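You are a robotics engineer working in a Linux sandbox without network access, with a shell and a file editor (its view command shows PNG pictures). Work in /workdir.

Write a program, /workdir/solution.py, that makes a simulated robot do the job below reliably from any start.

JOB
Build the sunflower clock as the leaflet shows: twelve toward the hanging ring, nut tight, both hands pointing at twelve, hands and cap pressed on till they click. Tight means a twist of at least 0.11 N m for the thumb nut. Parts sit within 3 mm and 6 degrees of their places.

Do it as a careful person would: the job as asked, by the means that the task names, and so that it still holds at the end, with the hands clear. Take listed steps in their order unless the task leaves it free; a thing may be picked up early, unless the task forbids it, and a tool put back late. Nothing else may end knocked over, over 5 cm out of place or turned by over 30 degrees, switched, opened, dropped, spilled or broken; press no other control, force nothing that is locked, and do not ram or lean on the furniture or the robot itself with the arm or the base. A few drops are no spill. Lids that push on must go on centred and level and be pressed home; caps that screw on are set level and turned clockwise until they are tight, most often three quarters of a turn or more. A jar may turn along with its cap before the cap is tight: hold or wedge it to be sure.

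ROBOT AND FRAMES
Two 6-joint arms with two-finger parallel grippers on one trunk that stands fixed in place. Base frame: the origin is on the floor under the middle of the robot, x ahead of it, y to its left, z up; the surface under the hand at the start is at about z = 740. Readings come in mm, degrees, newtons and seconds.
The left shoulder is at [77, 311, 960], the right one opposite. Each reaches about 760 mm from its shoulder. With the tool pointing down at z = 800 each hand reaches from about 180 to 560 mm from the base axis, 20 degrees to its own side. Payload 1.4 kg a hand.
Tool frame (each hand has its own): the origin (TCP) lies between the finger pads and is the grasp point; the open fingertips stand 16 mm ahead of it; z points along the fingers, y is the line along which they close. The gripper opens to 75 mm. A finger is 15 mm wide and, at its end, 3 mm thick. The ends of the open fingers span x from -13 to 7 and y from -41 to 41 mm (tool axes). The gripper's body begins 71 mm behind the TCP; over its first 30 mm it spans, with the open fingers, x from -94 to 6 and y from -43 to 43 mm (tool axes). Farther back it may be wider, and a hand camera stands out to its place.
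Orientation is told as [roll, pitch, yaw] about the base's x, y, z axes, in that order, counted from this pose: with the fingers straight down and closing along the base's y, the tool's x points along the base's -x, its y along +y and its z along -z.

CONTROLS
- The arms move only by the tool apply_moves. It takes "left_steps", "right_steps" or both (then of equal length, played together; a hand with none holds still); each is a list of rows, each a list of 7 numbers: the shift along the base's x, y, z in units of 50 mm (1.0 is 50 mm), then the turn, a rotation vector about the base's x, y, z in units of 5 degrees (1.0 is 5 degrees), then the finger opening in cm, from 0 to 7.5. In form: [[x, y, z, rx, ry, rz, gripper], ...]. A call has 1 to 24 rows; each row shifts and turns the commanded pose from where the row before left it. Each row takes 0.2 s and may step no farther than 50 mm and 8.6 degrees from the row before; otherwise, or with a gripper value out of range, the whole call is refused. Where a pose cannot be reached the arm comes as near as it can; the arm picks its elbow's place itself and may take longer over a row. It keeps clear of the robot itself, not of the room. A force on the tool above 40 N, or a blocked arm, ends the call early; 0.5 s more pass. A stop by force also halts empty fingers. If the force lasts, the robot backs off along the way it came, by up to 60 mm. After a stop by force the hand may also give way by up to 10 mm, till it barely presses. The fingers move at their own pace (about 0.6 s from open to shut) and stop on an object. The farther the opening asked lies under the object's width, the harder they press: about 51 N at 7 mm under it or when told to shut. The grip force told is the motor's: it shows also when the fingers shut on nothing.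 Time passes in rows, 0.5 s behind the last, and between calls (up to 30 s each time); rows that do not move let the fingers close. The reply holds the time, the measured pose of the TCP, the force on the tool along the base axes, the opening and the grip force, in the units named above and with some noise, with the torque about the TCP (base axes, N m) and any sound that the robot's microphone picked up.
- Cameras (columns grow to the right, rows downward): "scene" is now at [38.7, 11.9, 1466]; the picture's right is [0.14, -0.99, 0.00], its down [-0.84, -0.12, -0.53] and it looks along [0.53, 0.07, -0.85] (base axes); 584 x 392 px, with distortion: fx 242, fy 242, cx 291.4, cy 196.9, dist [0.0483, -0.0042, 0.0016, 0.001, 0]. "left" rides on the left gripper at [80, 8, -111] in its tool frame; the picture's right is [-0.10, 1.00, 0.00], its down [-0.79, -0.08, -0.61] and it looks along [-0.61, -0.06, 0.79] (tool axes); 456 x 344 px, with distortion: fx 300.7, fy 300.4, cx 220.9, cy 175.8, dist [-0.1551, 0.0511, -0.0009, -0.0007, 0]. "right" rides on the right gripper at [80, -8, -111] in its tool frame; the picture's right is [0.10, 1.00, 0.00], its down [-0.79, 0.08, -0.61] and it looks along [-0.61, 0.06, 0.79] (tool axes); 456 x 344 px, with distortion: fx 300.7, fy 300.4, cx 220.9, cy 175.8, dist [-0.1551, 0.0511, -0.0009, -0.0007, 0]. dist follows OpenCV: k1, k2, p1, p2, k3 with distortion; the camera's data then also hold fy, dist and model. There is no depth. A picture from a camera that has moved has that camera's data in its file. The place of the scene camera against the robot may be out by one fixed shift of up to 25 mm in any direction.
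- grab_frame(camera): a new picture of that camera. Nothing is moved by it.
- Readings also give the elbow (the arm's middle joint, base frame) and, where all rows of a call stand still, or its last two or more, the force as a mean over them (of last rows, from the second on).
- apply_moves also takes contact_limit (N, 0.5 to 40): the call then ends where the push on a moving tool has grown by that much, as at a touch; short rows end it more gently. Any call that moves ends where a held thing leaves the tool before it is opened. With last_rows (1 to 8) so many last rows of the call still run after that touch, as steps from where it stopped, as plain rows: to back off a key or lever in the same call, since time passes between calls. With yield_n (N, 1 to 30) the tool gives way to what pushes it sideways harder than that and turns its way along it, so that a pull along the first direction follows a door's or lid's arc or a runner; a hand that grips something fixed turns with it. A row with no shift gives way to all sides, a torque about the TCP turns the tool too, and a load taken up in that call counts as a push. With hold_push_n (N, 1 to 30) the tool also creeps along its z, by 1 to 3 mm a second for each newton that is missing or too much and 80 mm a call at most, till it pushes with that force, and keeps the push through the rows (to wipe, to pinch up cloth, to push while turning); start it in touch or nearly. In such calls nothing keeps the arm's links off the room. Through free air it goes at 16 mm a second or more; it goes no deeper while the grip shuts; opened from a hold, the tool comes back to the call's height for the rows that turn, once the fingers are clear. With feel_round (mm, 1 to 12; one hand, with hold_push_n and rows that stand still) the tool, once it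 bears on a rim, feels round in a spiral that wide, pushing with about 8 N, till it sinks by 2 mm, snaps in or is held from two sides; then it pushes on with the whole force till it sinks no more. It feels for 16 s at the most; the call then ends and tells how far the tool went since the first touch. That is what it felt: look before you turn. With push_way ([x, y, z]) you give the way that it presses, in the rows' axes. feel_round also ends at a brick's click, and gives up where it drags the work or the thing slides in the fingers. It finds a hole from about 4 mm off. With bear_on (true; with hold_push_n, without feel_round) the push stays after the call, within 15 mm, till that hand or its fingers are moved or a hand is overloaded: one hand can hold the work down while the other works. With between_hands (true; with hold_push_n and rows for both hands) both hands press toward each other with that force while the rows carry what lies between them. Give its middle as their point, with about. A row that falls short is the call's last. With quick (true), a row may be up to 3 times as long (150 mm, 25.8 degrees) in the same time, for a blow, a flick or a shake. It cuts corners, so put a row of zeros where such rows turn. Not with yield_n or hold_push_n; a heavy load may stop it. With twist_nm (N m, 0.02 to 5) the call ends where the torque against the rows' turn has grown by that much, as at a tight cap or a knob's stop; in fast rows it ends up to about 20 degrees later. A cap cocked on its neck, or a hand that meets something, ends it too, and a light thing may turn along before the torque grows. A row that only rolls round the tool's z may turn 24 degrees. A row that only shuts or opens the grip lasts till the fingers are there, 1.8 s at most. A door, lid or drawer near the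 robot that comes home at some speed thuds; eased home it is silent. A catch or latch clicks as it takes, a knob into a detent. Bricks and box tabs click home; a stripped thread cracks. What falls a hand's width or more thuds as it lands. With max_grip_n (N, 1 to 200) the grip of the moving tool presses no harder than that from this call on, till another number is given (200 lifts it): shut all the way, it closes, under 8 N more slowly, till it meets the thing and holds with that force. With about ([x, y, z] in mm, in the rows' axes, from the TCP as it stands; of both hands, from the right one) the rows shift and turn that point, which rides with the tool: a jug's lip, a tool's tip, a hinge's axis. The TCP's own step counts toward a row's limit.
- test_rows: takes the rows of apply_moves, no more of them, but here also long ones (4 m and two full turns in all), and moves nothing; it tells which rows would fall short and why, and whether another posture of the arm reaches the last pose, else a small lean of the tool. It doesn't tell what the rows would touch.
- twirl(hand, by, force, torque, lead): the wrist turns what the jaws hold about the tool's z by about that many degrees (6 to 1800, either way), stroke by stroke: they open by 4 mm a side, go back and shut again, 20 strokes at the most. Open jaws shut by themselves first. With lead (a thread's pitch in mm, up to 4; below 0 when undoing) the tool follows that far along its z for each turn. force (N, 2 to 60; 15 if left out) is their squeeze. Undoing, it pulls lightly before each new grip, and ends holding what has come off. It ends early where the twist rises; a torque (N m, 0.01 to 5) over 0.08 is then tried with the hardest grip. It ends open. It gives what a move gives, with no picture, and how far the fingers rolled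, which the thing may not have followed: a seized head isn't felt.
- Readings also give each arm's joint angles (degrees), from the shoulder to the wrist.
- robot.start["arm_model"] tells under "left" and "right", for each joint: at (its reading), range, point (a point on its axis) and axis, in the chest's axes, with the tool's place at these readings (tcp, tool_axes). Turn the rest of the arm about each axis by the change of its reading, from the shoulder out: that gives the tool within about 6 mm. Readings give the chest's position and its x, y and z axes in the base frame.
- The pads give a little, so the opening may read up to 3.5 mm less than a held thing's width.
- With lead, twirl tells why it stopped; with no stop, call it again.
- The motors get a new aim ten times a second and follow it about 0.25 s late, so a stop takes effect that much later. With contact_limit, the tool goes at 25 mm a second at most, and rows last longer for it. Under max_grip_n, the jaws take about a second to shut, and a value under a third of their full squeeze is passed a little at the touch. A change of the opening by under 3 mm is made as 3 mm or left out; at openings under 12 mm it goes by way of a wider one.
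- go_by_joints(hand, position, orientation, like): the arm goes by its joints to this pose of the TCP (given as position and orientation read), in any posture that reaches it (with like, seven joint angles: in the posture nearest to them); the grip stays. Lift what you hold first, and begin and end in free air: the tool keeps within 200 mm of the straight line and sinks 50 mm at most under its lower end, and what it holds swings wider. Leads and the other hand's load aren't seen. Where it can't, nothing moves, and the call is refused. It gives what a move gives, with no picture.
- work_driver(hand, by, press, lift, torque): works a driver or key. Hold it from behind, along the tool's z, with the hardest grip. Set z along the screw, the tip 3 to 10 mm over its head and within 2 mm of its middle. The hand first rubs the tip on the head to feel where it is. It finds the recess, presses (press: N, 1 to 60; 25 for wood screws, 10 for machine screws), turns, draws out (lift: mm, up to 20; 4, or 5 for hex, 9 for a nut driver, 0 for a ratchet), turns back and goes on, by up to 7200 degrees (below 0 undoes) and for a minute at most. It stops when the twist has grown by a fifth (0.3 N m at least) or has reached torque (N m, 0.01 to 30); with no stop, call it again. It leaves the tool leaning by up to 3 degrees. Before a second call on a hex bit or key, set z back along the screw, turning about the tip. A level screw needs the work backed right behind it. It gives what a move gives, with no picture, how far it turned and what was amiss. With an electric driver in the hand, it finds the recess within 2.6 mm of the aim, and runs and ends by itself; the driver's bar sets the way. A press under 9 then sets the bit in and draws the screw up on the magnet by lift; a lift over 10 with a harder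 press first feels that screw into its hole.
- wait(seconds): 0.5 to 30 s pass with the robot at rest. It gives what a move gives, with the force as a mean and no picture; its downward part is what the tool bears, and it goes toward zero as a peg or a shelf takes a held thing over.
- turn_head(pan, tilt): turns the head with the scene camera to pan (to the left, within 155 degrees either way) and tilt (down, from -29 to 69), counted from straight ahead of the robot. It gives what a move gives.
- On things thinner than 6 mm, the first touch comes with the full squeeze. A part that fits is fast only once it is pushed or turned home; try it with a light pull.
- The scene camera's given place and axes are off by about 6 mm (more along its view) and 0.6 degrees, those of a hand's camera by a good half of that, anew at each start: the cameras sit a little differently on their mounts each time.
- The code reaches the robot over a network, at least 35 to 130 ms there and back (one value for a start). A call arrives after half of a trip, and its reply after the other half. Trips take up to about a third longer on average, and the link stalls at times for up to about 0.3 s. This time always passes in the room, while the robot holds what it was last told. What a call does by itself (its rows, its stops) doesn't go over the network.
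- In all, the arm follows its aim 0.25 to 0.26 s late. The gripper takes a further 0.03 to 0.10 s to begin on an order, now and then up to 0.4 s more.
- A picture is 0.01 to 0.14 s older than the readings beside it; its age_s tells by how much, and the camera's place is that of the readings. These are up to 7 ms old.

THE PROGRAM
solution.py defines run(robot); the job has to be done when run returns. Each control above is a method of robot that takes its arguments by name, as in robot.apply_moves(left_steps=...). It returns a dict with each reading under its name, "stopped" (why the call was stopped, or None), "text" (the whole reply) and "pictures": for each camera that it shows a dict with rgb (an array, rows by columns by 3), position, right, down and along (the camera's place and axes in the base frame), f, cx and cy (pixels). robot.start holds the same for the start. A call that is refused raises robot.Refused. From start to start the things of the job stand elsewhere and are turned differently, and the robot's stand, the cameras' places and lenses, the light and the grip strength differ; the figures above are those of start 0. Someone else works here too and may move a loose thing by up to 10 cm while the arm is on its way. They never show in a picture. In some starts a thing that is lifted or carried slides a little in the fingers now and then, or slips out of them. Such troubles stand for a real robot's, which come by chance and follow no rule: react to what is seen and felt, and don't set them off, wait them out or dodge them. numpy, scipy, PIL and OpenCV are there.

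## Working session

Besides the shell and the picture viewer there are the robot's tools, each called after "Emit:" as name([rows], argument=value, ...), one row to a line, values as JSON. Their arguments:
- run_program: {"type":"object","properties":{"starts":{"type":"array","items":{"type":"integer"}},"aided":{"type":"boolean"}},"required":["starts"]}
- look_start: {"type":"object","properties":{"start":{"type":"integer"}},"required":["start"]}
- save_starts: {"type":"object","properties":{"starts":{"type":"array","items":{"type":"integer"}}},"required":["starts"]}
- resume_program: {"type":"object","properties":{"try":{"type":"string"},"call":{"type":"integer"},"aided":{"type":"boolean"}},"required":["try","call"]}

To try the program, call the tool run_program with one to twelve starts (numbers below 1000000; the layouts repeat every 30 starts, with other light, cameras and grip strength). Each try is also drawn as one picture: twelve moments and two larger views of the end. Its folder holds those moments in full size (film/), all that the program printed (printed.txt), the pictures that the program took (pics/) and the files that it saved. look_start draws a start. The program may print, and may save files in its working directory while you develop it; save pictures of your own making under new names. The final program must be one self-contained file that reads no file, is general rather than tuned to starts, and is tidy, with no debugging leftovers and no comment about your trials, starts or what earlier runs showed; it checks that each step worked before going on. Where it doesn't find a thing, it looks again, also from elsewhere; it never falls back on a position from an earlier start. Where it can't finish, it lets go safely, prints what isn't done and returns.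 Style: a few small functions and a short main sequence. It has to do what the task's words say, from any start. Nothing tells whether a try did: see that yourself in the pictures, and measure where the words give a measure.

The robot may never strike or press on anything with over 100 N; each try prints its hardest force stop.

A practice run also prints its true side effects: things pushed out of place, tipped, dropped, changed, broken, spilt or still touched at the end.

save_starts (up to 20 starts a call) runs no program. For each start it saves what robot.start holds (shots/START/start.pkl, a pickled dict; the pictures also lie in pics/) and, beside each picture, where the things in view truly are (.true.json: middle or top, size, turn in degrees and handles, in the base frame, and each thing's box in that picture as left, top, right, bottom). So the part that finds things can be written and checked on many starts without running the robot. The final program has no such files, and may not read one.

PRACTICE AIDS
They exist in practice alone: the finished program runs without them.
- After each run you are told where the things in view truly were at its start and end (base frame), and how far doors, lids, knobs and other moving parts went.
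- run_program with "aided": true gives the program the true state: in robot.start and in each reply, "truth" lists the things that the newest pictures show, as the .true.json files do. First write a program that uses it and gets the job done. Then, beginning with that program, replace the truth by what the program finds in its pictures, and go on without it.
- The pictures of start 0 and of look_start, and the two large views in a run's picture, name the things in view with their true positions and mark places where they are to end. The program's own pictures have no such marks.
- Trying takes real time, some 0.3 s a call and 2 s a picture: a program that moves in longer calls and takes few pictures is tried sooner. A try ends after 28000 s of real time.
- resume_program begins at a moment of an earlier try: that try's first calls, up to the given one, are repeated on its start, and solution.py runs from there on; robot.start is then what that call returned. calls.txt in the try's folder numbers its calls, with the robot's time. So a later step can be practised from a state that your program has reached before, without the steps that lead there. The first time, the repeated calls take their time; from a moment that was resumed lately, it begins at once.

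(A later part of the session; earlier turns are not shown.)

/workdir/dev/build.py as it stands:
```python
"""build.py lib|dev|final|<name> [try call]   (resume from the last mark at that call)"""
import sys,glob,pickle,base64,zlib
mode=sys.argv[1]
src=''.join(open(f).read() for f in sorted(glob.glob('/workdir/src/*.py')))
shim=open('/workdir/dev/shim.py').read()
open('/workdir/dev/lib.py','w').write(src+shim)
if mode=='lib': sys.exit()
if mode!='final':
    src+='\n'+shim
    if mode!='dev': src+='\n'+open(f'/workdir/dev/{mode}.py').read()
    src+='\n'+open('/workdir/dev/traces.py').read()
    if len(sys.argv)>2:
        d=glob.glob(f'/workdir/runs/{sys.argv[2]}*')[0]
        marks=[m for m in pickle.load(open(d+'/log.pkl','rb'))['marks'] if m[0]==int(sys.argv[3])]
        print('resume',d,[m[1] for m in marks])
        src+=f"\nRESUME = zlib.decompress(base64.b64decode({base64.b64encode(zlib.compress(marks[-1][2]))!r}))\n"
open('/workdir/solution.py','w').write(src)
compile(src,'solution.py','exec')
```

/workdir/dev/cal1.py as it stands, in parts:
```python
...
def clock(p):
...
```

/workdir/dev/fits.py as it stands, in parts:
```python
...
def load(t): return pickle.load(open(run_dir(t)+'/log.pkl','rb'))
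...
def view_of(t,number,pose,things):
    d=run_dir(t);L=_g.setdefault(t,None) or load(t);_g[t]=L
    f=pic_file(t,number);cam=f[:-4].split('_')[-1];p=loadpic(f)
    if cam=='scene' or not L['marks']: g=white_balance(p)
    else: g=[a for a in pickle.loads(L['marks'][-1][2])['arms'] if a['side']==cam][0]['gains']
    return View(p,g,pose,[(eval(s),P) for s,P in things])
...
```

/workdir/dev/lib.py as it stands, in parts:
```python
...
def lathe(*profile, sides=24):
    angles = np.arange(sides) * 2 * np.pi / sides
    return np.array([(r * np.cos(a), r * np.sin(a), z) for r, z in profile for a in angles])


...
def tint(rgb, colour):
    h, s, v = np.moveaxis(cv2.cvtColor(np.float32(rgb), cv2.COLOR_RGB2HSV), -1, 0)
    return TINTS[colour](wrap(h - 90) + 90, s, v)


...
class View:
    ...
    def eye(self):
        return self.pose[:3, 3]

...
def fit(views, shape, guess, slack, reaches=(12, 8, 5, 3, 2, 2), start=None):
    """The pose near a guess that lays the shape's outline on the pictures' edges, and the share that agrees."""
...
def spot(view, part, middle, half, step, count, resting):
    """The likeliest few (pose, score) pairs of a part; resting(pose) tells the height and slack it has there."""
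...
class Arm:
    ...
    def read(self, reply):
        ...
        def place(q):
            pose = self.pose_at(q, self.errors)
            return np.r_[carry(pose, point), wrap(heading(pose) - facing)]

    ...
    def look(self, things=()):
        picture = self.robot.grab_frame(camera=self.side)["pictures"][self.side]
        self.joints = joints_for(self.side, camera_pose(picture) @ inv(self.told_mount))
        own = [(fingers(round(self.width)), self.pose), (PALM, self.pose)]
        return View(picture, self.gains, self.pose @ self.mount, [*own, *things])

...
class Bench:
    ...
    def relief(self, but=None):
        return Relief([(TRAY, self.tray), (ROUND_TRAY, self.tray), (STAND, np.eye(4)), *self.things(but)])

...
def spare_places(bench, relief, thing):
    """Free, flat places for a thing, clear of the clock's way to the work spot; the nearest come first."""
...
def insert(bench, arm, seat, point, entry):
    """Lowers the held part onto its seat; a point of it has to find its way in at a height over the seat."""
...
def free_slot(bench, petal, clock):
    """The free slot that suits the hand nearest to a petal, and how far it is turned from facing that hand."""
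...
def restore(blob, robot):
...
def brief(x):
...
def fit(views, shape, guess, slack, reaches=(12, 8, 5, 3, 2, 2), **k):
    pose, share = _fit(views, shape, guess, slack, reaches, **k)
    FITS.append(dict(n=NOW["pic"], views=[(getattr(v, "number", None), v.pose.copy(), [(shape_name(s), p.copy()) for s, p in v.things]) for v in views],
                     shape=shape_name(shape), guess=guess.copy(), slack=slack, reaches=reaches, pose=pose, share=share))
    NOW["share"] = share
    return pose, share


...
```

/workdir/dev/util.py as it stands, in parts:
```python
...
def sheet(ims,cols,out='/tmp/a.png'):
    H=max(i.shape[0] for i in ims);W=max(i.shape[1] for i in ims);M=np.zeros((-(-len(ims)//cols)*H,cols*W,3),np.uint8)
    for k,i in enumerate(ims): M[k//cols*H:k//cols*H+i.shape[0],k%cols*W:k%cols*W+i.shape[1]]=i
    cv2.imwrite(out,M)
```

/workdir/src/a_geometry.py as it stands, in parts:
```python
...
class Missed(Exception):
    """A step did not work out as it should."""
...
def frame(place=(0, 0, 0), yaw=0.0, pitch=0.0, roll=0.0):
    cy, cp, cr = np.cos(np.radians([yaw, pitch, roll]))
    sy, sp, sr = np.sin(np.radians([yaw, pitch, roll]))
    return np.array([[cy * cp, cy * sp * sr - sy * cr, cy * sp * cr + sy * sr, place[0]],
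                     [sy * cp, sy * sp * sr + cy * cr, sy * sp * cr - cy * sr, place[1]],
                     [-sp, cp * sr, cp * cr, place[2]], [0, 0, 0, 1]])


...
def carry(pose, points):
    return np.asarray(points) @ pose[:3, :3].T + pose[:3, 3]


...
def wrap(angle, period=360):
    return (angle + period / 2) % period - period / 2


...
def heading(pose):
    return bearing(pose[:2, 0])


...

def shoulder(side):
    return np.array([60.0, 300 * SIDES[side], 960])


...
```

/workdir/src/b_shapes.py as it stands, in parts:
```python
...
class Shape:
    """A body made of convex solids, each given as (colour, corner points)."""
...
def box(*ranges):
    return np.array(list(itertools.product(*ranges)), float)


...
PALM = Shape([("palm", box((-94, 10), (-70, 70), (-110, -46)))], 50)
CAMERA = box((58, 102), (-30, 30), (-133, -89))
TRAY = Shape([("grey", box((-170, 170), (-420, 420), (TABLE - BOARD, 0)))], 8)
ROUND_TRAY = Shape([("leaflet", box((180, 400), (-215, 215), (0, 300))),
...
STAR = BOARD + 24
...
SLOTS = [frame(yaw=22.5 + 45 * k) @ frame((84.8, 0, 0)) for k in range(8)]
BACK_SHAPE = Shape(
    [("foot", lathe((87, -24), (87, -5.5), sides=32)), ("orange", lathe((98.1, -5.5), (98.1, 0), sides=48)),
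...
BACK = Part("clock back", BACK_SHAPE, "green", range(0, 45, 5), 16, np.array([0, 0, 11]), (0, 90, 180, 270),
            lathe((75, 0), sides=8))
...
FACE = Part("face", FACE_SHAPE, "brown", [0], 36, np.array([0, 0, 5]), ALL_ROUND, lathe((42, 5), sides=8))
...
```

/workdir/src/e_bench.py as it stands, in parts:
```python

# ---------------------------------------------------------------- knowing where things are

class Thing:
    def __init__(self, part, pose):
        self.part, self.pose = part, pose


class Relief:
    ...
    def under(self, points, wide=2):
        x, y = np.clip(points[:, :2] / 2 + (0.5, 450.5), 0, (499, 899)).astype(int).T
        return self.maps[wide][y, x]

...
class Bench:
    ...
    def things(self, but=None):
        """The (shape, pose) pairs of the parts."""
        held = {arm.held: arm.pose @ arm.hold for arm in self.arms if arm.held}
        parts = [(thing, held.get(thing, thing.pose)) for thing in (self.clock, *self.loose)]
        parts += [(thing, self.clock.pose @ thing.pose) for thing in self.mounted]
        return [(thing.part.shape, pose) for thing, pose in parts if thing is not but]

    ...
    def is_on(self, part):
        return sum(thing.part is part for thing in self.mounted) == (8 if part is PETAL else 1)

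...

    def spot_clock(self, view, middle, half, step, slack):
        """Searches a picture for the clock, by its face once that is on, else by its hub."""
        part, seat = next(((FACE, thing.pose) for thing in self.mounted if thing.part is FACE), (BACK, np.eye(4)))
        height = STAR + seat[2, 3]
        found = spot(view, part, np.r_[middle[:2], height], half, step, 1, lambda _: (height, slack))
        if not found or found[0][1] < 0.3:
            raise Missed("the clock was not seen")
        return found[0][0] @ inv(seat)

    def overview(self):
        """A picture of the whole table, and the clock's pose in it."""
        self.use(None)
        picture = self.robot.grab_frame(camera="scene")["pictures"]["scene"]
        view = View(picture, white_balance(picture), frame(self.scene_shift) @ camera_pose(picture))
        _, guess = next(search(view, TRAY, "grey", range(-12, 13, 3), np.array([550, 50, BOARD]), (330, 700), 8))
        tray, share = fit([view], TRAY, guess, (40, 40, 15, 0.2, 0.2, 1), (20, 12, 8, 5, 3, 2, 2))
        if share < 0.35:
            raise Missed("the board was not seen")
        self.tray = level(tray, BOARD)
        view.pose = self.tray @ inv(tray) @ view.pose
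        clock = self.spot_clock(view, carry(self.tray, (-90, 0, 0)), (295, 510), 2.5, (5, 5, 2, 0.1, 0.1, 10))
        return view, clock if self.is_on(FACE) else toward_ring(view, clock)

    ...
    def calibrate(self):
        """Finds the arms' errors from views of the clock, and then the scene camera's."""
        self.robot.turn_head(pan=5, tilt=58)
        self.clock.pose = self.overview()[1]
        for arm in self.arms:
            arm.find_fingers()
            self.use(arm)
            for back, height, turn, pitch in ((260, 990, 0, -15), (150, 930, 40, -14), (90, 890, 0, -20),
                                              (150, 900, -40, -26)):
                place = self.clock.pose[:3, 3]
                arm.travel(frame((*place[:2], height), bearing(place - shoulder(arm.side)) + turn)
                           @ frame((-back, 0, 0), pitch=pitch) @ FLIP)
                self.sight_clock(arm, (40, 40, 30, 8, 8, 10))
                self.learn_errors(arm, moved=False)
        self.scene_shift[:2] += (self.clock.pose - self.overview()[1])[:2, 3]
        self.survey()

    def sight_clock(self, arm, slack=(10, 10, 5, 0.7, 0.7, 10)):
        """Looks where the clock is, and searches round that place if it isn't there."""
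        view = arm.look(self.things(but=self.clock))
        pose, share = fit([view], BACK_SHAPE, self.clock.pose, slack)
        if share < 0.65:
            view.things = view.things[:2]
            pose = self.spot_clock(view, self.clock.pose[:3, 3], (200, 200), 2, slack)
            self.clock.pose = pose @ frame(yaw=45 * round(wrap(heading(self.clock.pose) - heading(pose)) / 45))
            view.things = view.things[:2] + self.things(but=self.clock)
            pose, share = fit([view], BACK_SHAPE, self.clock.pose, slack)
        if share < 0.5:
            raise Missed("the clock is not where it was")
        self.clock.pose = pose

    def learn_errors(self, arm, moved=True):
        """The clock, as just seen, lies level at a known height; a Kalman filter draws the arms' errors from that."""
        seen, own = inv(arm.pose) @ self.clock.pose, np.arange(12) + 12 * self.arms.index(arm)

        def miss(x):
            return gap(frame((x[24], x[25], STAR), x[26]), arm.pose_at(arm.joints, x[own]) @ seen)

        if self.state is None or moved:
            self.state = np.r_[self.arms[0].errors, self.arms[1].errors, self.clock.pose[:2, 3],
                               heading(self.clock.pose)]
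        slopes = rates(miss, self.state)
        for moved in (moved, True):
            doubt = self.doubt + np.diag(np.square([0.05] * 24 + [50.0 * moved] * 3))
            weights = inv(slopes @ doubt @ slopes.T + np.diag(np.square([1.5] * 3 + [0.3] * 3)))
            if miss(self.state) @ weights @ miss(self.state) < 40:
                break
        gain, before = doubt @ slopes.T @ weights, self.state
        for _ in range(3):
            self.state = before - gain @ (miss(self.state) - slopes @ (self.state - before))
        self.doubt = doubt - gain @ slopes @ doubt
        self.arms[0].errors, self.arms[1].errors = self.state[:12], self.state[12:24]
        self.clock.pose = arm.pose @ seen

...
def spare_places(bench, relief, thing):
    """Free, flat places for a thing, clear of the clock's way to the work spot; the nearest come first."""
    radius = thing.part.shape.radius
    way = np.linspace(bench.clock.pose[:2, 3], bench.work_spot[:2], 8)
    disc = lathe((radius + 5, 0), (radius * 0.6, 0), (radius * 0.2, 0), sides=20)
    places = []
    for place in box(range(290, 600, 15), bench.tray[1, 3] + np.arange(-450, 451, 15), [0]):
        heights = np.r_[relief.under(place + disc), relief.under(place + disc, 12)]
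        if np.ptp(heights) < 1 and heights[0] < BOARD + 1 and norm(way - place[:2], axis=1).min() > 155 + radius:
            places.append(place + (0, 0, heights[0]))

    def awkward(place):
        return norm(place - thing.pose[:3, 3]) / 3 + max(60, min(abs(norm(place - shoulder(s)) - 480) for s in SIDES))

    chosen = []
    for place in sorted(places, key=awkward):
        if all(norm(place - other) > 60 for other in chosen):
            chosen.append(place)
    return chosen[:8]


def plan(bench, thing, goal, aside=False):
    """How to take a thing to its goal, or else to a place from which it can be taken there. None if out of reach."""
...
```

View /tmp/a.png

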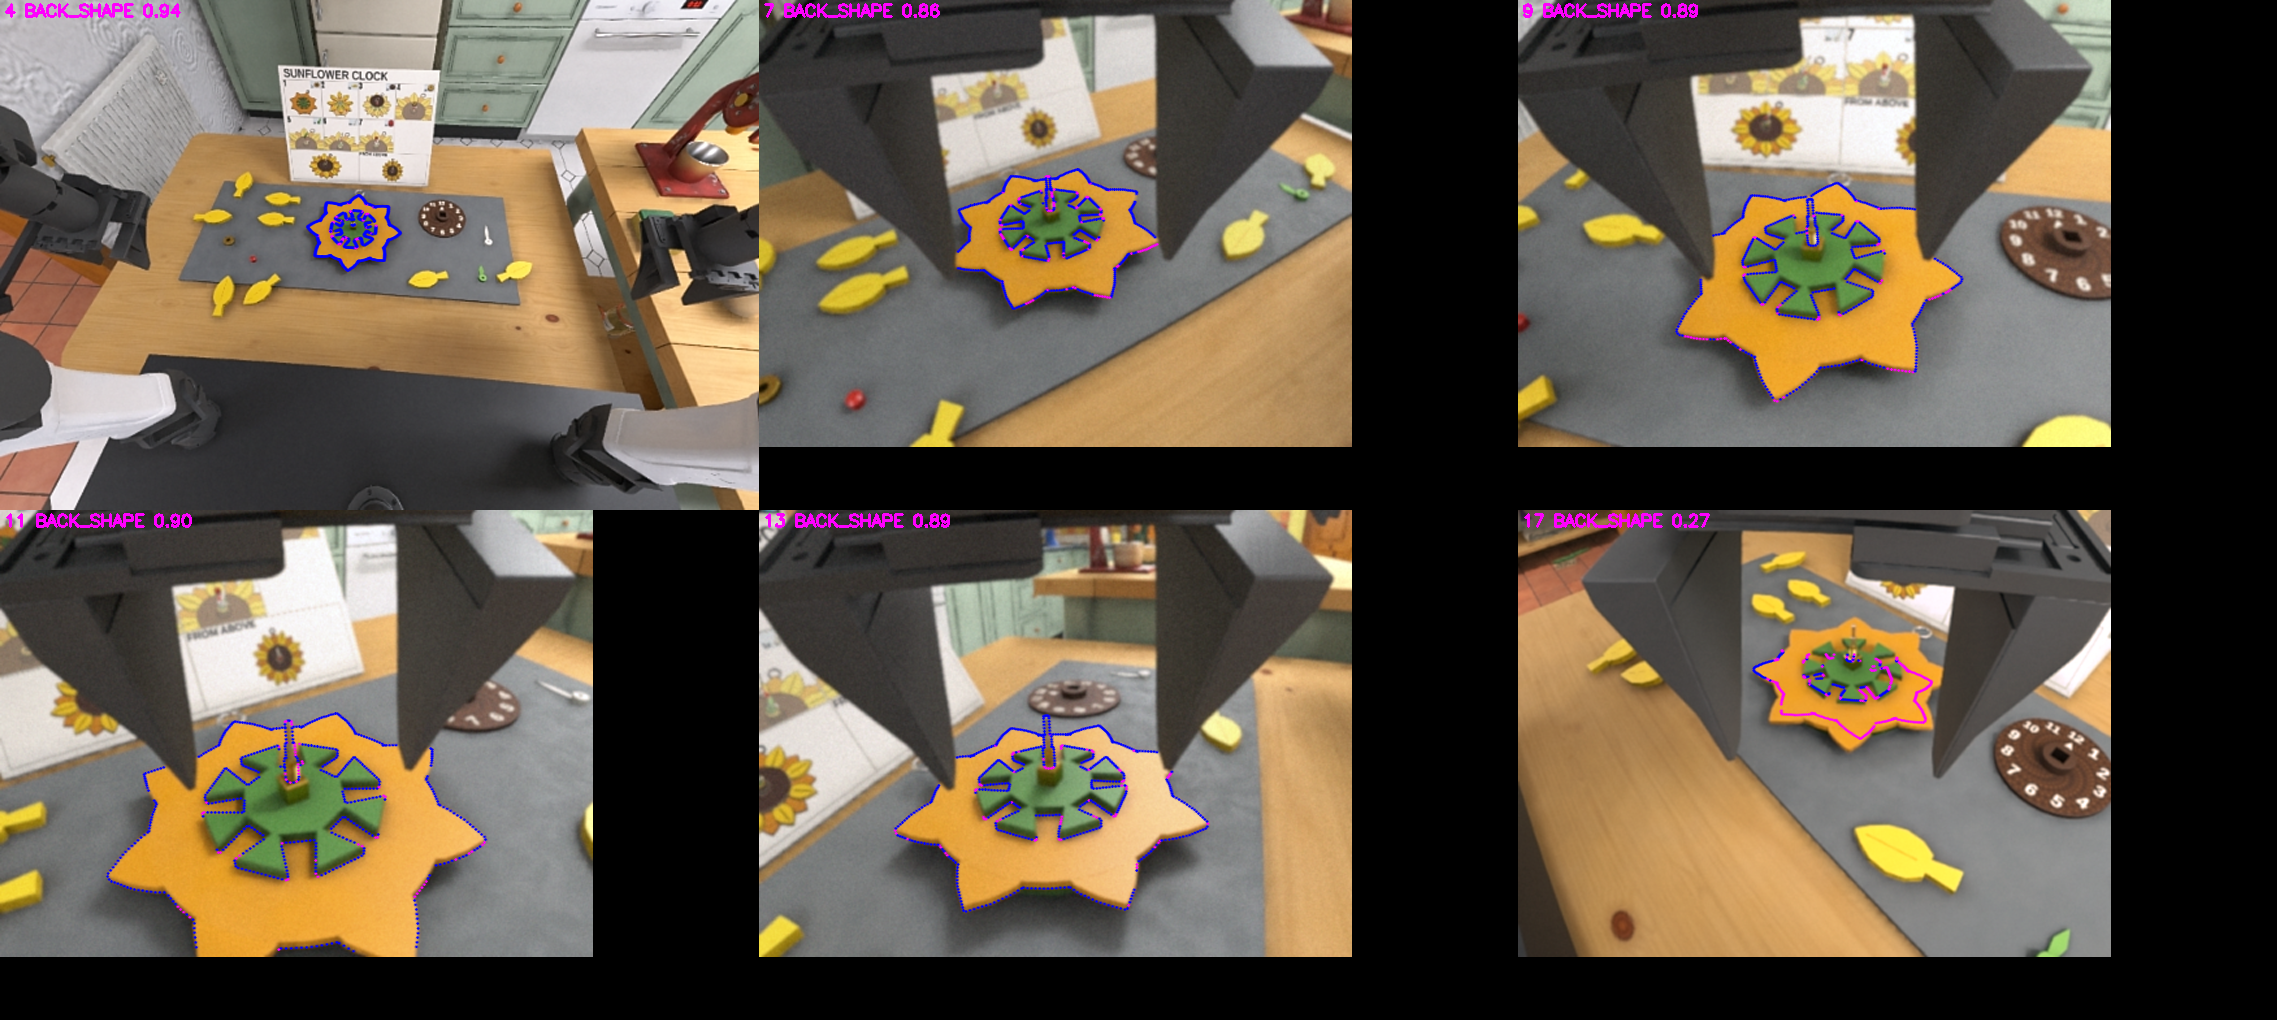

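```bash
cd /workdir && python - <<'E'
p='src/a_geometry.py';s=open(p).read()
s=s.replace('''def shoulder(side):''','''def swung(pose, pivot, place):
    """The pose turned about a pivot till it lies in line with a place."""
    turn = frame(pivot)
    turn[:3, :3] = Rotation.align_vectors([place - pivot], [pose[:3, 3] - pivot])[0].as_matrix()
    return turn @ frame(-pivot) @ pose


def shoulder(side):''')
open(p,'w').write(s)
p='src/e_bench.py';s=open(p).read()
s=s.replace('''                self.sight_clock(arm, (40, 40, 30, 8, 8, 10))
                self.learn_errors(arm, moved=False)
''','''                self.sight_clock(arm, ASKEW)
                self.learn_errors(arm, moved=False)
''')
old=s[s.index("    def spot_clock"):s.index("    def overview")]
s=s.replace(old,'''    def spot_clock(self, view, middle, half, step, slack):
        """Searches a picture for the clock, by its face once that is on, else by its hub."""
        part, seat = (FACE, FACE_SEAT) if self.is_on(FACE) else (BACK, np.eye(4))
        height = STAR + seat[2, 3]
        found = spot(view, part, np.r_[middle[:2], height], half, step, 1, lambda _: (height, slack))
        if not found:
            raise Missed("the clock was not seen")
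        return found[0][0] @ inv(seat), found[0][1]

''')
s=s.replace('''        clock = self.spot_clock(view, carry(self.tray, (-90, 0, 0)), (295, 510), 2.5, (5, 5, 2, 0.1, 0.1, 10))
''','''        clock, score = self.spot_clock(view, carry(self.tray, (-90, 0, 0)), (295, 510), 2.5, (5, 5, 2, 0.1, 0.1, 10))
        if score < 0.3:
            raise Missed("the clock was not seen")
''')
old=s[s.index("    def sight_clock"):s.index("    def learn_errors")]
s=s.replace(old,'''    def sight_clock(self, arm, slack=(10, 10, 5, 0.7, 0.7, 10)):
        """Looks where the clock is, and searches round that place if it isn't there."""
        view, last = arm.look(), self.clock.pose
        own = view.things

        def match(guess):
            self.clock.pose = guess
            view.things = own + self.things(but=self.clock)
            return fit([view], BACK_SHAPE, guess, slack)

        pose, share = match(last)
        if share < 0.65:
            view.things = own
            found = self.spot_clock(view, last[:3, 3], (250, 250), 2, slack)[0]
            found = found @ frame(yaw=45 * round(wrap(heading(last) - heading(found)) / 45))
            guesses = [found] + [swung(last, view.eye, found[:3, 3]) @ frame(yaw=yaw) for yaw in (0, -10, 10)]
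            pose, share = max([(pose, share), *map(match, guesses[:4 if slack is ASKEW else 1])], key=second)
        self.clock.pose = pose if share > 0.5 else last
        if share <= 0.5:
            raise Missed("the clock is not where it was")

''')
s=s.replace('''class Thing:''','''ASKEW = 40, 40, 30, 8, 8, 10  # how far a thing may seem out of place before an arm's errors are known


class Thing:''').replace("# ---------------------------------------------------------------- knowing where things are\n\nASKEW","# ---------------------------------------------------------------- knowing where things are\n\nASKEW")
open(p,'w').write(s)
p='src/b_shapes.py';s=open(p).read()
s=s.replace('''BACK_SHAPE = Shape(''','''FACE_SEAT, NUT_SEAT, HOUR_SEAT, MINUTE_SEAT, CAP_SEAT = (frame((0, 0, z)) for z in (10, 28, 38.7, 50, 59))
BACK_SHAPE = Shape(''')
s=s.replace("CAMERA = box((58, 102), (-30, 30), (-133, -89))\n","")
open(p,'w').write(s)
E
python dev/build.py e2
```

```text
(no output)
```

Emit:
run_program(starts=[0], aided=true)

```text
start 0: the program ran to its end; ended at 41 s after 26 calls; force stops 0; side effects: none; picture: runs/014_start0/film.png
truly, at the start (base frame, mm): clock back middle [546.0, 107.0, 794.0], turned -90.0 degrees; wooden petal middle [350.0, 313.0, 751.0], turned 137.0 degrees; wooden petal middle [330.0, 401.0, 750.0], turned 1.0 degrees; wooden petal middle [565.0, 330.0, 754.0], turned 90.0 degrees; wooden petal middle [640.0, 330.0, 754.0], turned 90.0 degrees; wooden petal middle [447.0, -310.0, 754.0], turned -60.0 degrees; wooden petal middle [409.0, -93.0, 754.0], turned 107.0 degrees; wooden petal middle [561.0, 504.0, 754.0], turned -82.0 degrees; wooden petal middle [688.0, 460.0, 754.0], turned -3.0 degrees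; seed face middle [608.0, -134.0, 758.0], turned -90.0 degrees; thumb nut middle [485.0, 437.0, 753.0], turned -90.0 degrees; hour hand middle [438.0, -228.0, 753.0], turned -90.0 degrees; minute hand middle [558.0, -254.0, 753.0], turned -90.0 degrees; end cap middle [434.0, 357.0, 755.0], turned 126.0 degrees; sunflower clock parts board middle [534.0, 107.0, 744.0], turned -90.0 degrees; sponge middle [485.0, -555.0, 896.0]
truly, at the end (base frame, mm): clock back middle [546.0, 107.0, 794.0], turned -90.0 degrees; wooden petal middle [350.0, 313.0, 751.0], turned 137.0 degrees; wooden petal middle [330.0, 401.0, 750.0], turned 1.0 degrees; wooden petal middle [565.0, 330.0, 754.0], turned 90.0 degrees; wooden petal middle [640.0, 330.0, 754.0], turned 90.0 degrees; wooden petal middle [447.0, -310.0, 754.0], turned -60.0 degrees; wooden petal middle [409.0, -93.0, 754.0], turned 107.0 degrees; wooden petal middle [561.0, 504.0, 754.0], turned -82.0 degrees; wooden petal middle [688.0, 460.0, 754.0], turned -3.0 degrees; seed face middle [608.0, -134.0, 758.0], turned -90.0 degrees; thumb nut middle [485.0, 437.0, 753.0], turned -90.0 degrees; hour hand middle [438.0, -228.0, 753.0], turned -90.0 degrees; minute hand middle [558.0, -254.0, 753.0], turned -90.0 degrees; end cap middle [434.0, 357.0, 755.0], turned 126.0 degrees; coffee bean beaker middle [340.0, -650.0, 920.0], turned 90.0 degrees; sponge middle [485.0, -555.0, 896.0]
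ine 1282, in g
    r = f(*a, **k)
  File "solution.py", line 1039, in fetch
    step = close_in(bench, thing, lambda: plan(bench, thing, goal, aside) or plan_drag(bench, thing))
  File "solution.py", line 1282, in g
    r = f(*a, **k)
  File "solution.py", line 966, in close_in
    step = choose()
  File "solution.py", line 1039, in <lambda>
    step = close_in(bench, thing, lambda: plan(bench, thing, goal, aside) or plan_drag(bench, thing))
                                                                             ~~~~~~~~~^^^^^^^^^^^^^^
  File "solution.py", line 944, in plan_drag
    place = min(spare_places(bench, relief, thing), key=bumps)
ValueError: min() iterable argument is empty

calls 26 sim 40.9 real 43 cpu 7
```

```bash
cd /workdir && cat runs/014*/say.txt | cut -c1-560 | grep -v '^ ' | tail -22; python dev/fits.py 014 17-24 s=1.3 cols=3 shape=BACK
```

```text
[7 10s]   errors [-0.   0.3  0.3 -0.  -0.1  0.  -0.1  0.4  0.4  0.4  1.  -0.3] clock [535.8 113.6 773.1   2.1] tilt 0.02
[9 13s]   clock [531.6 105.3 772.8   2.1] d [-4.6 -8.2 -0.3 -0.7 -0.7  0. ] tilt 0.96 share 0.9 true [546.0, 107.0, 794.0] -90.0 tilt 0
[9 13s]   errors [ 0.3  0.2  0.2  1.  -1.7 -0.5 -0.1  0.4  0.4  0.4  0.5 -3. ] clock [527.  100.5 773.   -0.5] tilt 0.32
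[11 16s]   clock [527.  103.  773.9  -0.5] d [-0.1  2.5  1.   0.1 -0.1 -0. ] tilt 0.31 share 0.92 true [546.0, 107.0, 794.0] -90.0 tilt 0
[11 16s]   errors [ 0.2  0.3  0.1  1.9 -1.4 -0.3  0.1  0.5  0.5  0.5  0.6 -2.8] clock [524.1 105.1 773.3  -0.2] tilt 0.2
[13 19s]   clock [523.7 107.5 773.2  -0.3] d [-0.3  2.3 -0.1  0.4 -0.  -0.1] tilt 0.27 share 0.89 true [546.0, 107.0, 794.0] -90.0 tilt 0
[13 19s]   errors [ 0.2  0.2  0.1  2.8 -1.3 -0.6  0.1  0.5  0.5  0.5  0.6 -2.6] clock [520.2 107.8 773.1  -0.1] tilt 0.18
[14 19s]   mount [ 4.8 -2.  -1.4  0.1  0.   0.1] 0.92
[17 26s]   clock [565.3 143.8 838.5  -3. ] d [45.1 36.3 65.2  5.3 -9.1 -2.5] tilt 10.66 share 0.9 true [546.0, 107.0, 794.0] -90.0 tilt 0
[17 26s]   errors [-1.3  0.7  1.2  2.9 -2.5  0.3  1.6  3.5  3.5  3.5  2.3  1. ] clock [523.3 115.9 773.2   0.5] tilt 0.06
[19 30s]   clock [526.6 107.9 780.1   0.7] d [ 3.2 -8.1  6.9  0.8  0.3  0.2] tilt 0.74 share 0.95 true [546.0, 107.0, 794.0] -90.0 tilt 0
[19 30s]   errors [-0.4  1.3  0.9  5.4 -2.4  0.5  2.3  3.4  3.4  3.4  1.4 -1. ] clock [519.  106.6 774.3  -0.8] tilt 0.24
[21 32s]   clock [515.9 114.6 774.9  -0.8] d [-3.2  8.   0.6  0.4 -0.4 -0.1] tilt 0.69 share 0.94 true [546.0, 107.0, 794.0] -90.0 tilt 0
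[21 32s]   errors [-1.5  1.5  0.4  6.7 -0.4  1.8  0.6  3.5  3.5  3.5  1.9  0.9] clock [516.5 107.6 773.4  -0.7] tilt 0.31
[23 36s]   clock [515.7 113.1 780.5  -0.7] d [-0.8  5.5  7.1  0.2 -0.8 -0. ] tilt 1.07 share 0.93 true [546.0, 107.0, 794.0] -90.0 tilt 0
[23 36s]   errors [-2.7  1.5  0.4  8.7  2.4  1.6 -2.2  3.6  3.6  3.6  2.6  2.8] clock [511.1 101.6 776.   -1.5] tilt 0.27
[26 41s] survey [-29.7 -20.1   0. ] tray [515.6 100.8 749.    0.5] clock [511.1 101.6 775.2   0.6] face[ 589.  -138.4  751.5    0.3] petal[ 436.3 -323.   743.4  -59.8] petal[327.5 307.4 742.3 138.8] petal[673.2 464.6 744.3  -2.2] petal[ 392.7 -100.6  748.2  109. ] petal[304.7 394.4 744.    3. ] petal[540.4 509.2 743.1 -81.9] petal[542.6 328.6 747.9  90.2] petal[618.9 328.9 748.   89.9] hour hand[ 403.1 -235.9  748.3   -0.5] minute hand[ 521.  -262.7  749.1    1.6] cap[407.8 351.1 748.6   0.3] thumb nut[462.7 435.5 750.1   0.1]
[26 41s] centre_clock 
[26 41s] fetch  petal[ 392.7 -100.6  748.2  109. ] [448.8 -68.  773.  -66.9]
[26 41s] Traceback (most recent call last):
ValueError: min() iterable argument is empty

4
```

```bash
cd /workdir && cat > dev/st.py <<'E'
import sys;sys.path.insert(0,'/workdir/dev')
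from fits import *
def bench_at(t,n=None,name=None):
    M=load(t)['marks']
    m=[m for m in M if (n is None or m[0]==n) and (name is None or m[1]==name)][-1]
    return restore(m[2],None)
E
cat > /tmp/d.py <<'E'
import sys;sys.path.insert(0,'/workdir/dev')
from st import *
b=bench_at('014')
th=b.loose[4];print(brief(th))
r=b.relief(but=th)
im=np.clip((r.maps[2]-735)*8,0,255).astype(np.uint8);cv2.imwrite('/tmp/a.png',im.T[::-1,::-1])
print(spare_places(b,r,th), b.work_spot, b.clock.pose[:3,3])
E
python /tmp/d.py
```

```text
petal[ 392.7 -100.6  748.2  109. ]
[] [415.6  10.  773. ] [511.1 101.6 775.2]
```

View /tmp/a.png

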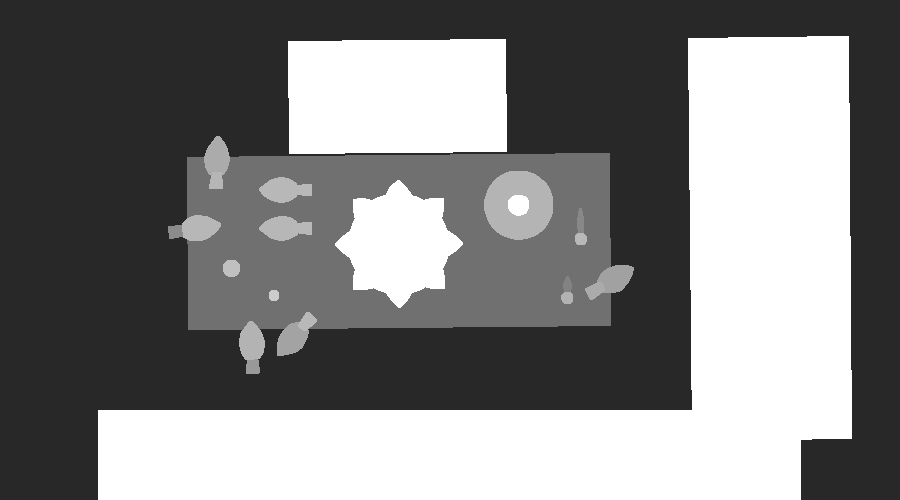

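```bash
cd /workdir && python - <<'E'
p='src/e_bench.py';s=open(p).read()
s=s.replace("""    disc = lathe((radius + 5, 0), (radius * 0.6, 0), (radius * 0.2, 0), sides=20)
""","""    disc = lathe(*[(r, 0) for r in np.linspace(3, max(radius + 6, 35), 6)], sides=30)
""")
s=s.replace("""range(290, 600, 15), bench.tray""","""range(250, 600, 15), bench.tray""")
s=s.replace("""        heights = np.r_[relief.under(place + disc), relief.under(place + disc, 12)]
""","""        heights = relief.under(place + disc)
""")
open(p,'w').write(s)
E
python dev/build.py lib; cat > /tmp/d.py <<'E'
import sys;sys.path.insert(0,'/workdir/dev')
from st import *
b=bench_at('014')
th=b.loose[4];print(brief(th))
r=b.relief(but=th)
print(spare_places(b,r,th), b.work_spot, b.clock.pose[:3,3])
goal = frame(b.work_spot, heading(b.clock.pose))
t0=time.time();print(brief(plan(b,th,goal @ free_slot(b, th, goal)[0],True)),time.time()-t0)
E
python /tmp/d.py; python dev/build.py e2
```

```text
petal[ 392.7 -100.6  748.2  109. ]
[array([ 265. , -139.2,  740. ]), array([250. , 145.8, 740. ]), array([ 250. , -199.2,  740. ]), array([265. , 205.8, 740. ]), array([ 265. , -259.2,  740. ]), array([ 295. , -349.2,  740. ]), array([250. , 265.8, 740. ]), array([280. , 550.8, 740. ])] [415.6  10.  773. ] [511.1 101.6 775.2]
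move R tool[389.8 -92.3 765.  -71. ] lean 10 to[250.  145.8 740.  -90. ] 0.1979961395263672
```

Emit:
run_program(starts=[0], aided=true)

```text
start 0: the program ran to its end; ended at 120 s after 71 calls; force stops 0; side effects: sc petal5 is still touched; sc petal5 does not stay where it was left; picture: runs/015_start0/film.png
truly, at the start (base frame, mm): clock back middle [546.0, 107.0, 794.0], turned -90.0 degrees; wooden petal middle [350.0, 313.0, 751.0], turned 137.0 degrees; wooden petal middle [330.0, 401.0, 750.0], turned 1.0 degrees; wooden petal middle [565.0, 330.0, 754.0], turned 90.0 degrees; wooden petal middle [640.0, 330.0, 754.0], turned 90.0 degrees; wooden petal middle [447.0, -310.0, 754.0], turned -60.0 degrees; wooden petal middle [409.0, -93.0, 754.0], turned 107.0 degrees; wooden petal middle [561.0, 504.0, 754.0], turned -82.0 degrees; wooden petal middle [688.0, 460.0, 754.0], turned -3.0 degrees; seed face middle [608.0, -134.0, 758.0], turned -90.0 degrees; thumb nut middle [485.0, 437.0, 753.0], turned -90.0 degrees; hour hand middle [438.0, -228.0, 753.0], turned -90.0 degrees; minute hand middle [558.0, -254.0, 753.0], turned -90.0 degrees; end cap middle [434.0, 357.0, 755.0], turned 126.0 degrees; sunflower clock parts board middle [534.0, 107.0, 744.0], turned -90.0 degrees; sponge middle [485.0, -555.0, 896.0]
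truly, at the end (base frame, mm): clock back middle [475.0, 31.0, 794.0], turned -86.0 degrees; wooden petal middle [350.0, 313.0, 751.0], turned 137.0 degrees; wooden petal middle [330.0, 401.0, 750.0], turned 1.0 degrees; wooden petal middle [565.0, 330.0, 754.0], turned 90.0 degrees; wooden petal middle [640.0, 330.0, 754.0], turned 90.0 degrees; wooden petal middle [505.0, -50.0, 792.0], turned -64.0 degrees; wooden petal middle [560.0, 504.0, 754.0], turned -82.0 degrees; wooden petal middle [688.0, 460.0, 754.0], turned -3.0 degrees; seed face middle [608.0, -134.0, 758.0], turned -90.0 degrees; thumb nut middle [485.0, 437.0, 753.0], turned -90.0 degrees; minute hand middle [558.0, -254.0, 753.0], turned -90.0 degrees; end cap middle [434.0, 357.0, 755.0], turned 126.0 degrees; sunflower clock parts board middle [534.0, 107.0, 744.0], turned -90.0 degrees; sunflower clock leaflet middle [825.0, 117.0, 873.0], turned -89.0 degrees
on.py", line 1331, in main
    set_petal(bench)
    ~~~~~~~~~^^^^^^^
  File "solution.py", line 1282, in g
    r = f(*a, **k)
  File "solution.py", line 1138, in set_petal
    insert(bench, arm, slot, np.array([-37.0, 0, 0]), 7.35)
    ~~~~~~^^^^^^^^^^^^^^^^^^^^^^^^^^^^^^^^^^^^^^^^^^^^^^^^^
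  File "solution.py", line 1282, in g
    r = f(*a, **k)
  File "solution.py", line 1088, in insert
    bench.sight_hold(arm, (1, 1, 1, 1, 1, 2))
    ~~~~~~~~~~~~~~~~^^^^^^^^^^^^^^^^^^^^^^^^^
  File "solution.py", line 1282, in g
    r = f(*a, **k)
  File "solution.py", line 814, in sight_hold
    raise Missed(f"the {arm.held.part.name} is not in the hand")
<run_path>.Missed: the petal is not in the hand

calls 71 sim 120.0 real 138 cpu 9
```

```bash
cd /workdir && awk '/centre_clock/{f=1} f' runs/015*/say.txt | grep -v '^ ' | cut -c1-230; python dev/fits.py 015 27-80 s=1.1 cols=4
```

```text
[26 41s] centre_clock 
[26 41s] fetch  petal[ 393.2 -101.1  748.2  109.1] [449.3 -68.  773.  -66.9]
[29 51s]   located petal[378.3 -99.7 745.2 108.3] tilt 0.1 true [409.0, -93.0, 754.0] 107.0 tilt 0
[29 51s]   -> move R tool[377.7 -98.1 761.2 -71.7] lean 16 to[ 265.  -139.7  740.   -90. ]
[29 51s] lift  petal[378.3 -99.7 745.2 108.3] R [377.7 -98.1 761.2 108.3]
[31 54s]   sight petal[377.9 -99.1 748.  106.3] 0.98
[32 55s]      edge [ 1.77  3.02 -0.  ] 0.0 z -6.79 sh 0.98 lag [-0.4  1.2  0.4 -0.8  1.3  0.7] F [-1.9  0.4  2.2]
[33 55s]      edge [ 2.06  0.91 -0.  ] 0.0 z -6.04 sh 0.98 lag [-0.3  1.2  0.4 -0.8  1.1  0.7] F [-0.2  1.5  1.8]
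[35 59s]   picked off [ 2.  -2.4 -0.3  0.2  1.4 -0.1] dz 0.87 w 43.7 F [-1.8 -0.8  5.7]
[36 59s]   hold [-7.  -0.2 14.3] d [0.3 2.5 0.1 0.  0.  0.4] share 0.89 at [376.2 -99.5 746.4 106.6] tilt 0.06 true [408.0, -93.0, 754.0] 108.0 tilt 0
[37 60s] set_down R [ 265.  -139.7  740.   -90. ]
[43 76s] shift_clock  [416.1  10.  773.    0.6]
[46 84s]   clock [514.7  98.1 774.8  -1.1] d [ 3.1 -3.  -0.5 -0.1 -0.5 -1.7] tilt 0.51 share 0.91 true [546.0, 107.0, 794.0] -90.0 tilt 0
[46 84s]   errors [-1.1  0.3 -0.1  3.8 -1.2 -1.  -0.7  0.6  0.6  0.6  0.4 -3.2] clock [514.7  97.7 773.8  -1.2] tilt 0.28
[46 84s]   located clock back[514.7  97.7 773.8  -1.2] tilt 0.28 true [546.0, 107.0, 794.0] -90.0 tilt 0
[46 84s]   -> set L tool[513.7  97.7 801.6  -1.2] lean 10 to[416.1  10.  773.    0.6]
[48 86s]   clock [512.8  96.4 770.5  -1.6] d [-1.9 -1.2 -3.3 -0.2  0.4 -0.4] tilt 0.27 share 0.92 true [546.0, 107.0, 794.0] -90.0 tilt 0
[48 86s]   sight clock back[512.8  96.4 770.5  -1.6] 0.92
[49 87s]      edge [ 0.64 -2.31 -0.  ] 0.0 z 28.78 sh 0.92 lag [-0.   1.   0.4 -0.4 -0.9 -0.5] F [-4.5  1.3  0.8]
[51 89s]   picked off [-1.1 -1.4 -0.   0.5  0.1  0.4] dz 0.21 w 15.5 F [-3.2  1.6  4. ]
[55 96s]   clock [438.5  22.1 774.5   2.8] d [-0.7 -0.1  2.4 -1.5  3.2  0.3] tilt 0.41 share 0.94 true [475.0, 31.0, 794.0] -86.0 tilt 0
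[55 96s] set_petal 
[55 96s] fetch  petal[ 264.2 -143.7  742.   -89.7] [474.8 -54.5 775.  -64.7]
[58 105s]   located petal[ 265.4 -138.8  737.2  -89.6] tilt 0.33 true [299.0, -140.0, 745.0] -89.0 tilt 0
[58 105s]   -> set R tool[ 265.5 -147.5  754.1   90.4] lean 10 to[474.8 -54.5 775.  -64.7]
[58 105s] lift  petal[ 265.4 -138.8  737.2  -89.6] R [ 265.5 -147.5  754.1  -89.6]
[60 107s]   sight petal[ 264.1 -137.9  737.4  -89.9] 0.8
[61 108s]      edge [ 0.22  1.73 -0.  ] 0.0 z -14.41 sh 0.8 lag [ 0.3  0.8  0.5 -0.5  1.2 -0.8] F [ 0.6 -0.9  2.3]
[62 108s]      edge [-1.23 -0.48 -0.  ] 0.0 z -15.11 sh 0.8 lag [ 0.3  0.8  0.3  0.7  0.9 -0.7] F [ 1.1 -0.6  2.2]
[63 109s]      edge [ 1.36 -0.46 -0.  ] 0.0 z -15.06 sh 0.8 lag [ 0.3  0.8  0.3 -0.7 -0.4 -0.8] F [ 1.1 -0.3  2.4]
[65 112s]   picked off [ 1.1  1.1 -1.9 -0.2  0.3  0.7] dz 1.72 w 43.7 F [-1.4 -1.9 15.4]
[66 112s]   hold [-7.4  0.6 18.3] d [ 0.8 -0.3 -0.1 -0.  -0.1 -0. ] share 0.45 at [ 263.3 -139.8  739.   -89.8] tilt 0.43 true [299.0, -140.0, 745.0] -89.0 tilt 0
[67 114s] insert  R [ 32.5 -78.3   0.  -67.5] [-37.   0.   0.] 7.35
[69 118s]   clock [441.6  19.8 771.2   2.8] d [ 3.  -2.4 -3.3  1.1  0.3 -0. ] tilt 0.82 share 0.93 true [475.0, 31.0, 794.0] -86.0 tilt 0
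[69 118s]   errors [-2.9  1.3  0.5  9.1  2.6  2.1 -1.9  3.6  3.6  3.6  2.4  2.4] clock [440.4  18.9 771.7   2.6] tilt 0.57
[69 118s]   located clock back[440.4  18.9 771.7   2.6] tilt 0.57 true [475.0, 31.0, 794.0] -86.0 tilt 0
[71 120s]   MISSED in sight_hold the petal is not in the hand
[71 120s] Traceback (most recent call last):
<run_path>.Missed: the petal is not in the hand

11
```

View /tmp/a.png

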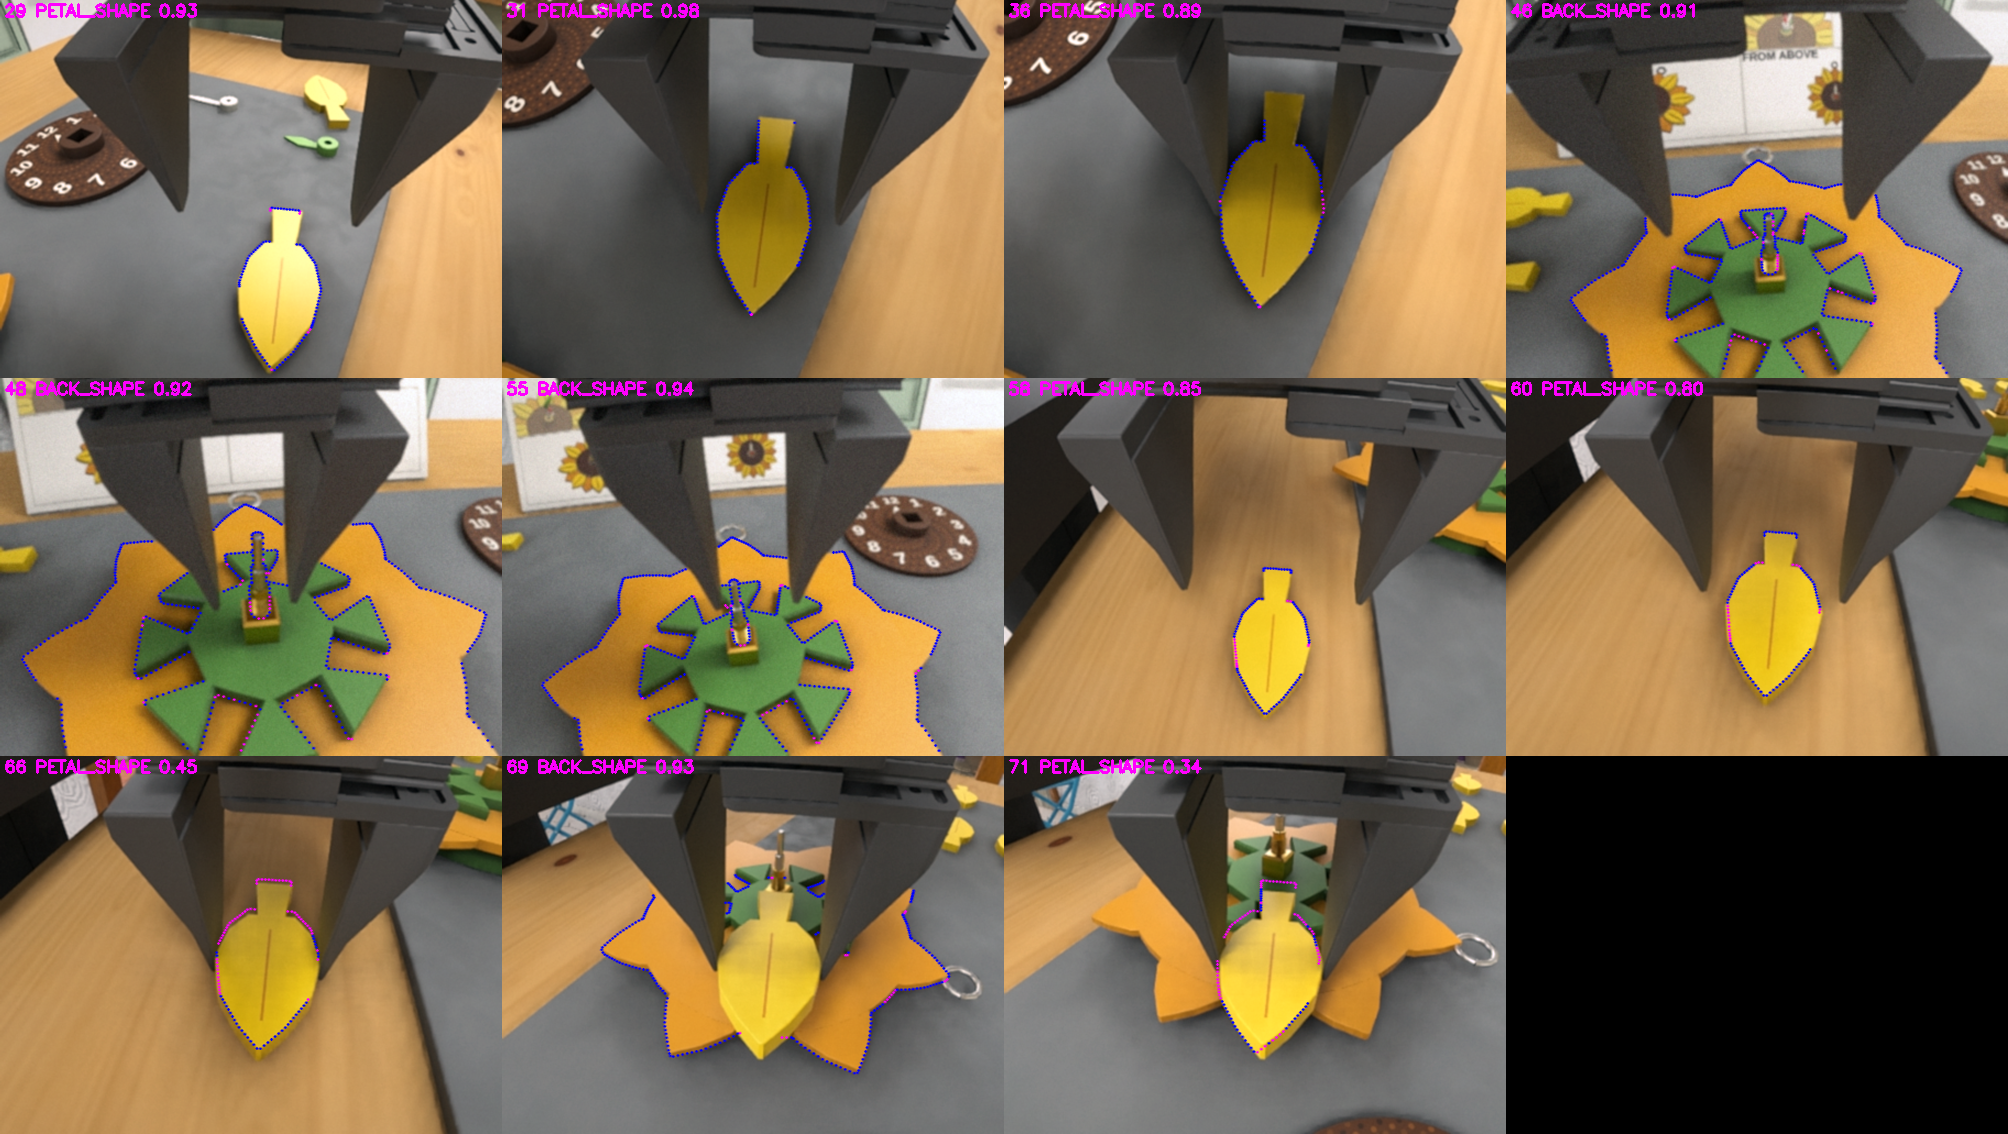

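```bash
cd /workdir && cat > /tmp/d.py <<'E'
import sys;sys.path.insert(0,'/workdir/dev')
from st import *
ims=[]
for n in (60,66,71,31):
    f=[f for f in load('015')['fits'] if f['n']==n][-1]
    v=view_of('015',*f['views'][0])
    rgb=v.rgb[::-1,::-1][100:330,160:330]
    h,s,vv=np.moveaxis(cv2.cvtColor(np.float32(rgb),cv2.COLOR_RGB2HSV),-1,0)
    g=lambda a:np.repeat((np.clip(a,0,1)*255).astype(np.uint8)[...,None],3,2)
    ims+=[(rgb[...,::-1]*255).astype(np.uint8),g((h-25)/35),g(s),g(tint(rgb,'yellow')),g((rgb[...,1]-rgb[...,2])/(rgb[...,0]+.02))]
    print(n,[(int(h[y,70]),round(float(s[y,70]),2),round(float(vv[y,70]),2)) for y in range(150,190,3)])
sheet([cv2.resize(i,None,fx=1.3,fy=1.3) for i in ims],10)
E
python /tmp/d.py
```

```text
60 [(48, 0.9, 0.93), (48, 0.9, 0.94), (48, 0.89, 0.94), (48, 0.9, 0.93), (48, 0.9, 0.93), (48, 0.88, 0.94), (48, 0.88, 0.94), (49, 0.88, 0.94), (48, 0.88, 0.94), (48, 0.88, 0.94), (48, 0.85, 0.94), (46, 0.83, 0.88), (43, 0.86, 0.67), (41, 0.83, 0.63)]
66 [(48, 0.91, 0.85), (48, 0.91, 0.85), (47, 0.91, 0.85), (47, 0.88, 0.86), (46, 0.85, 0.78), (43, 0.89, 0.63), (42, 0.86, 0.62), (41, 0.85, 0.6), (40, 0.75, 0.58), (33, 0.6, 0.58), (32, 0.57, 0.62), (33, 0.57, 0.65), (32, 0.56, 0.67), (33, 0.56, 0.67)]
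71 [(51, 0.76, 1.0), (51, 0.75, 1.0), (53, 0.71, 1.0), (50, 0.76, 1.0), (49, 0.8, 1.0), (48, 0.81, 1.0), (48, 0.8, 1.0), (46, 0.69, 0.95), (46, 0.41, 0.51), (34, 0.04, 0.4), (0, 0.01, 0.4), (7, 0.02, 0.42), (35, 0.02, 0.43), (51, 0.01, 0.43)]
31 [(41, 0.91, 0.55), (41, 0.9, 0.55), (41, 0.89, 0.57), (42, 0.87, 0.59), (45, 0.85, 0.66), (46, 0.87, 0.65), (46, 0.86, 0.67), (46, 0.86, 0.67), (46, 0.85, 0.67), (46, 0.84, 0.67), (44, 0.78, 0.67), (42, 0.61, 0.49), (35, 0.14, 0.22), (38, 0.04, 0.24)]
```

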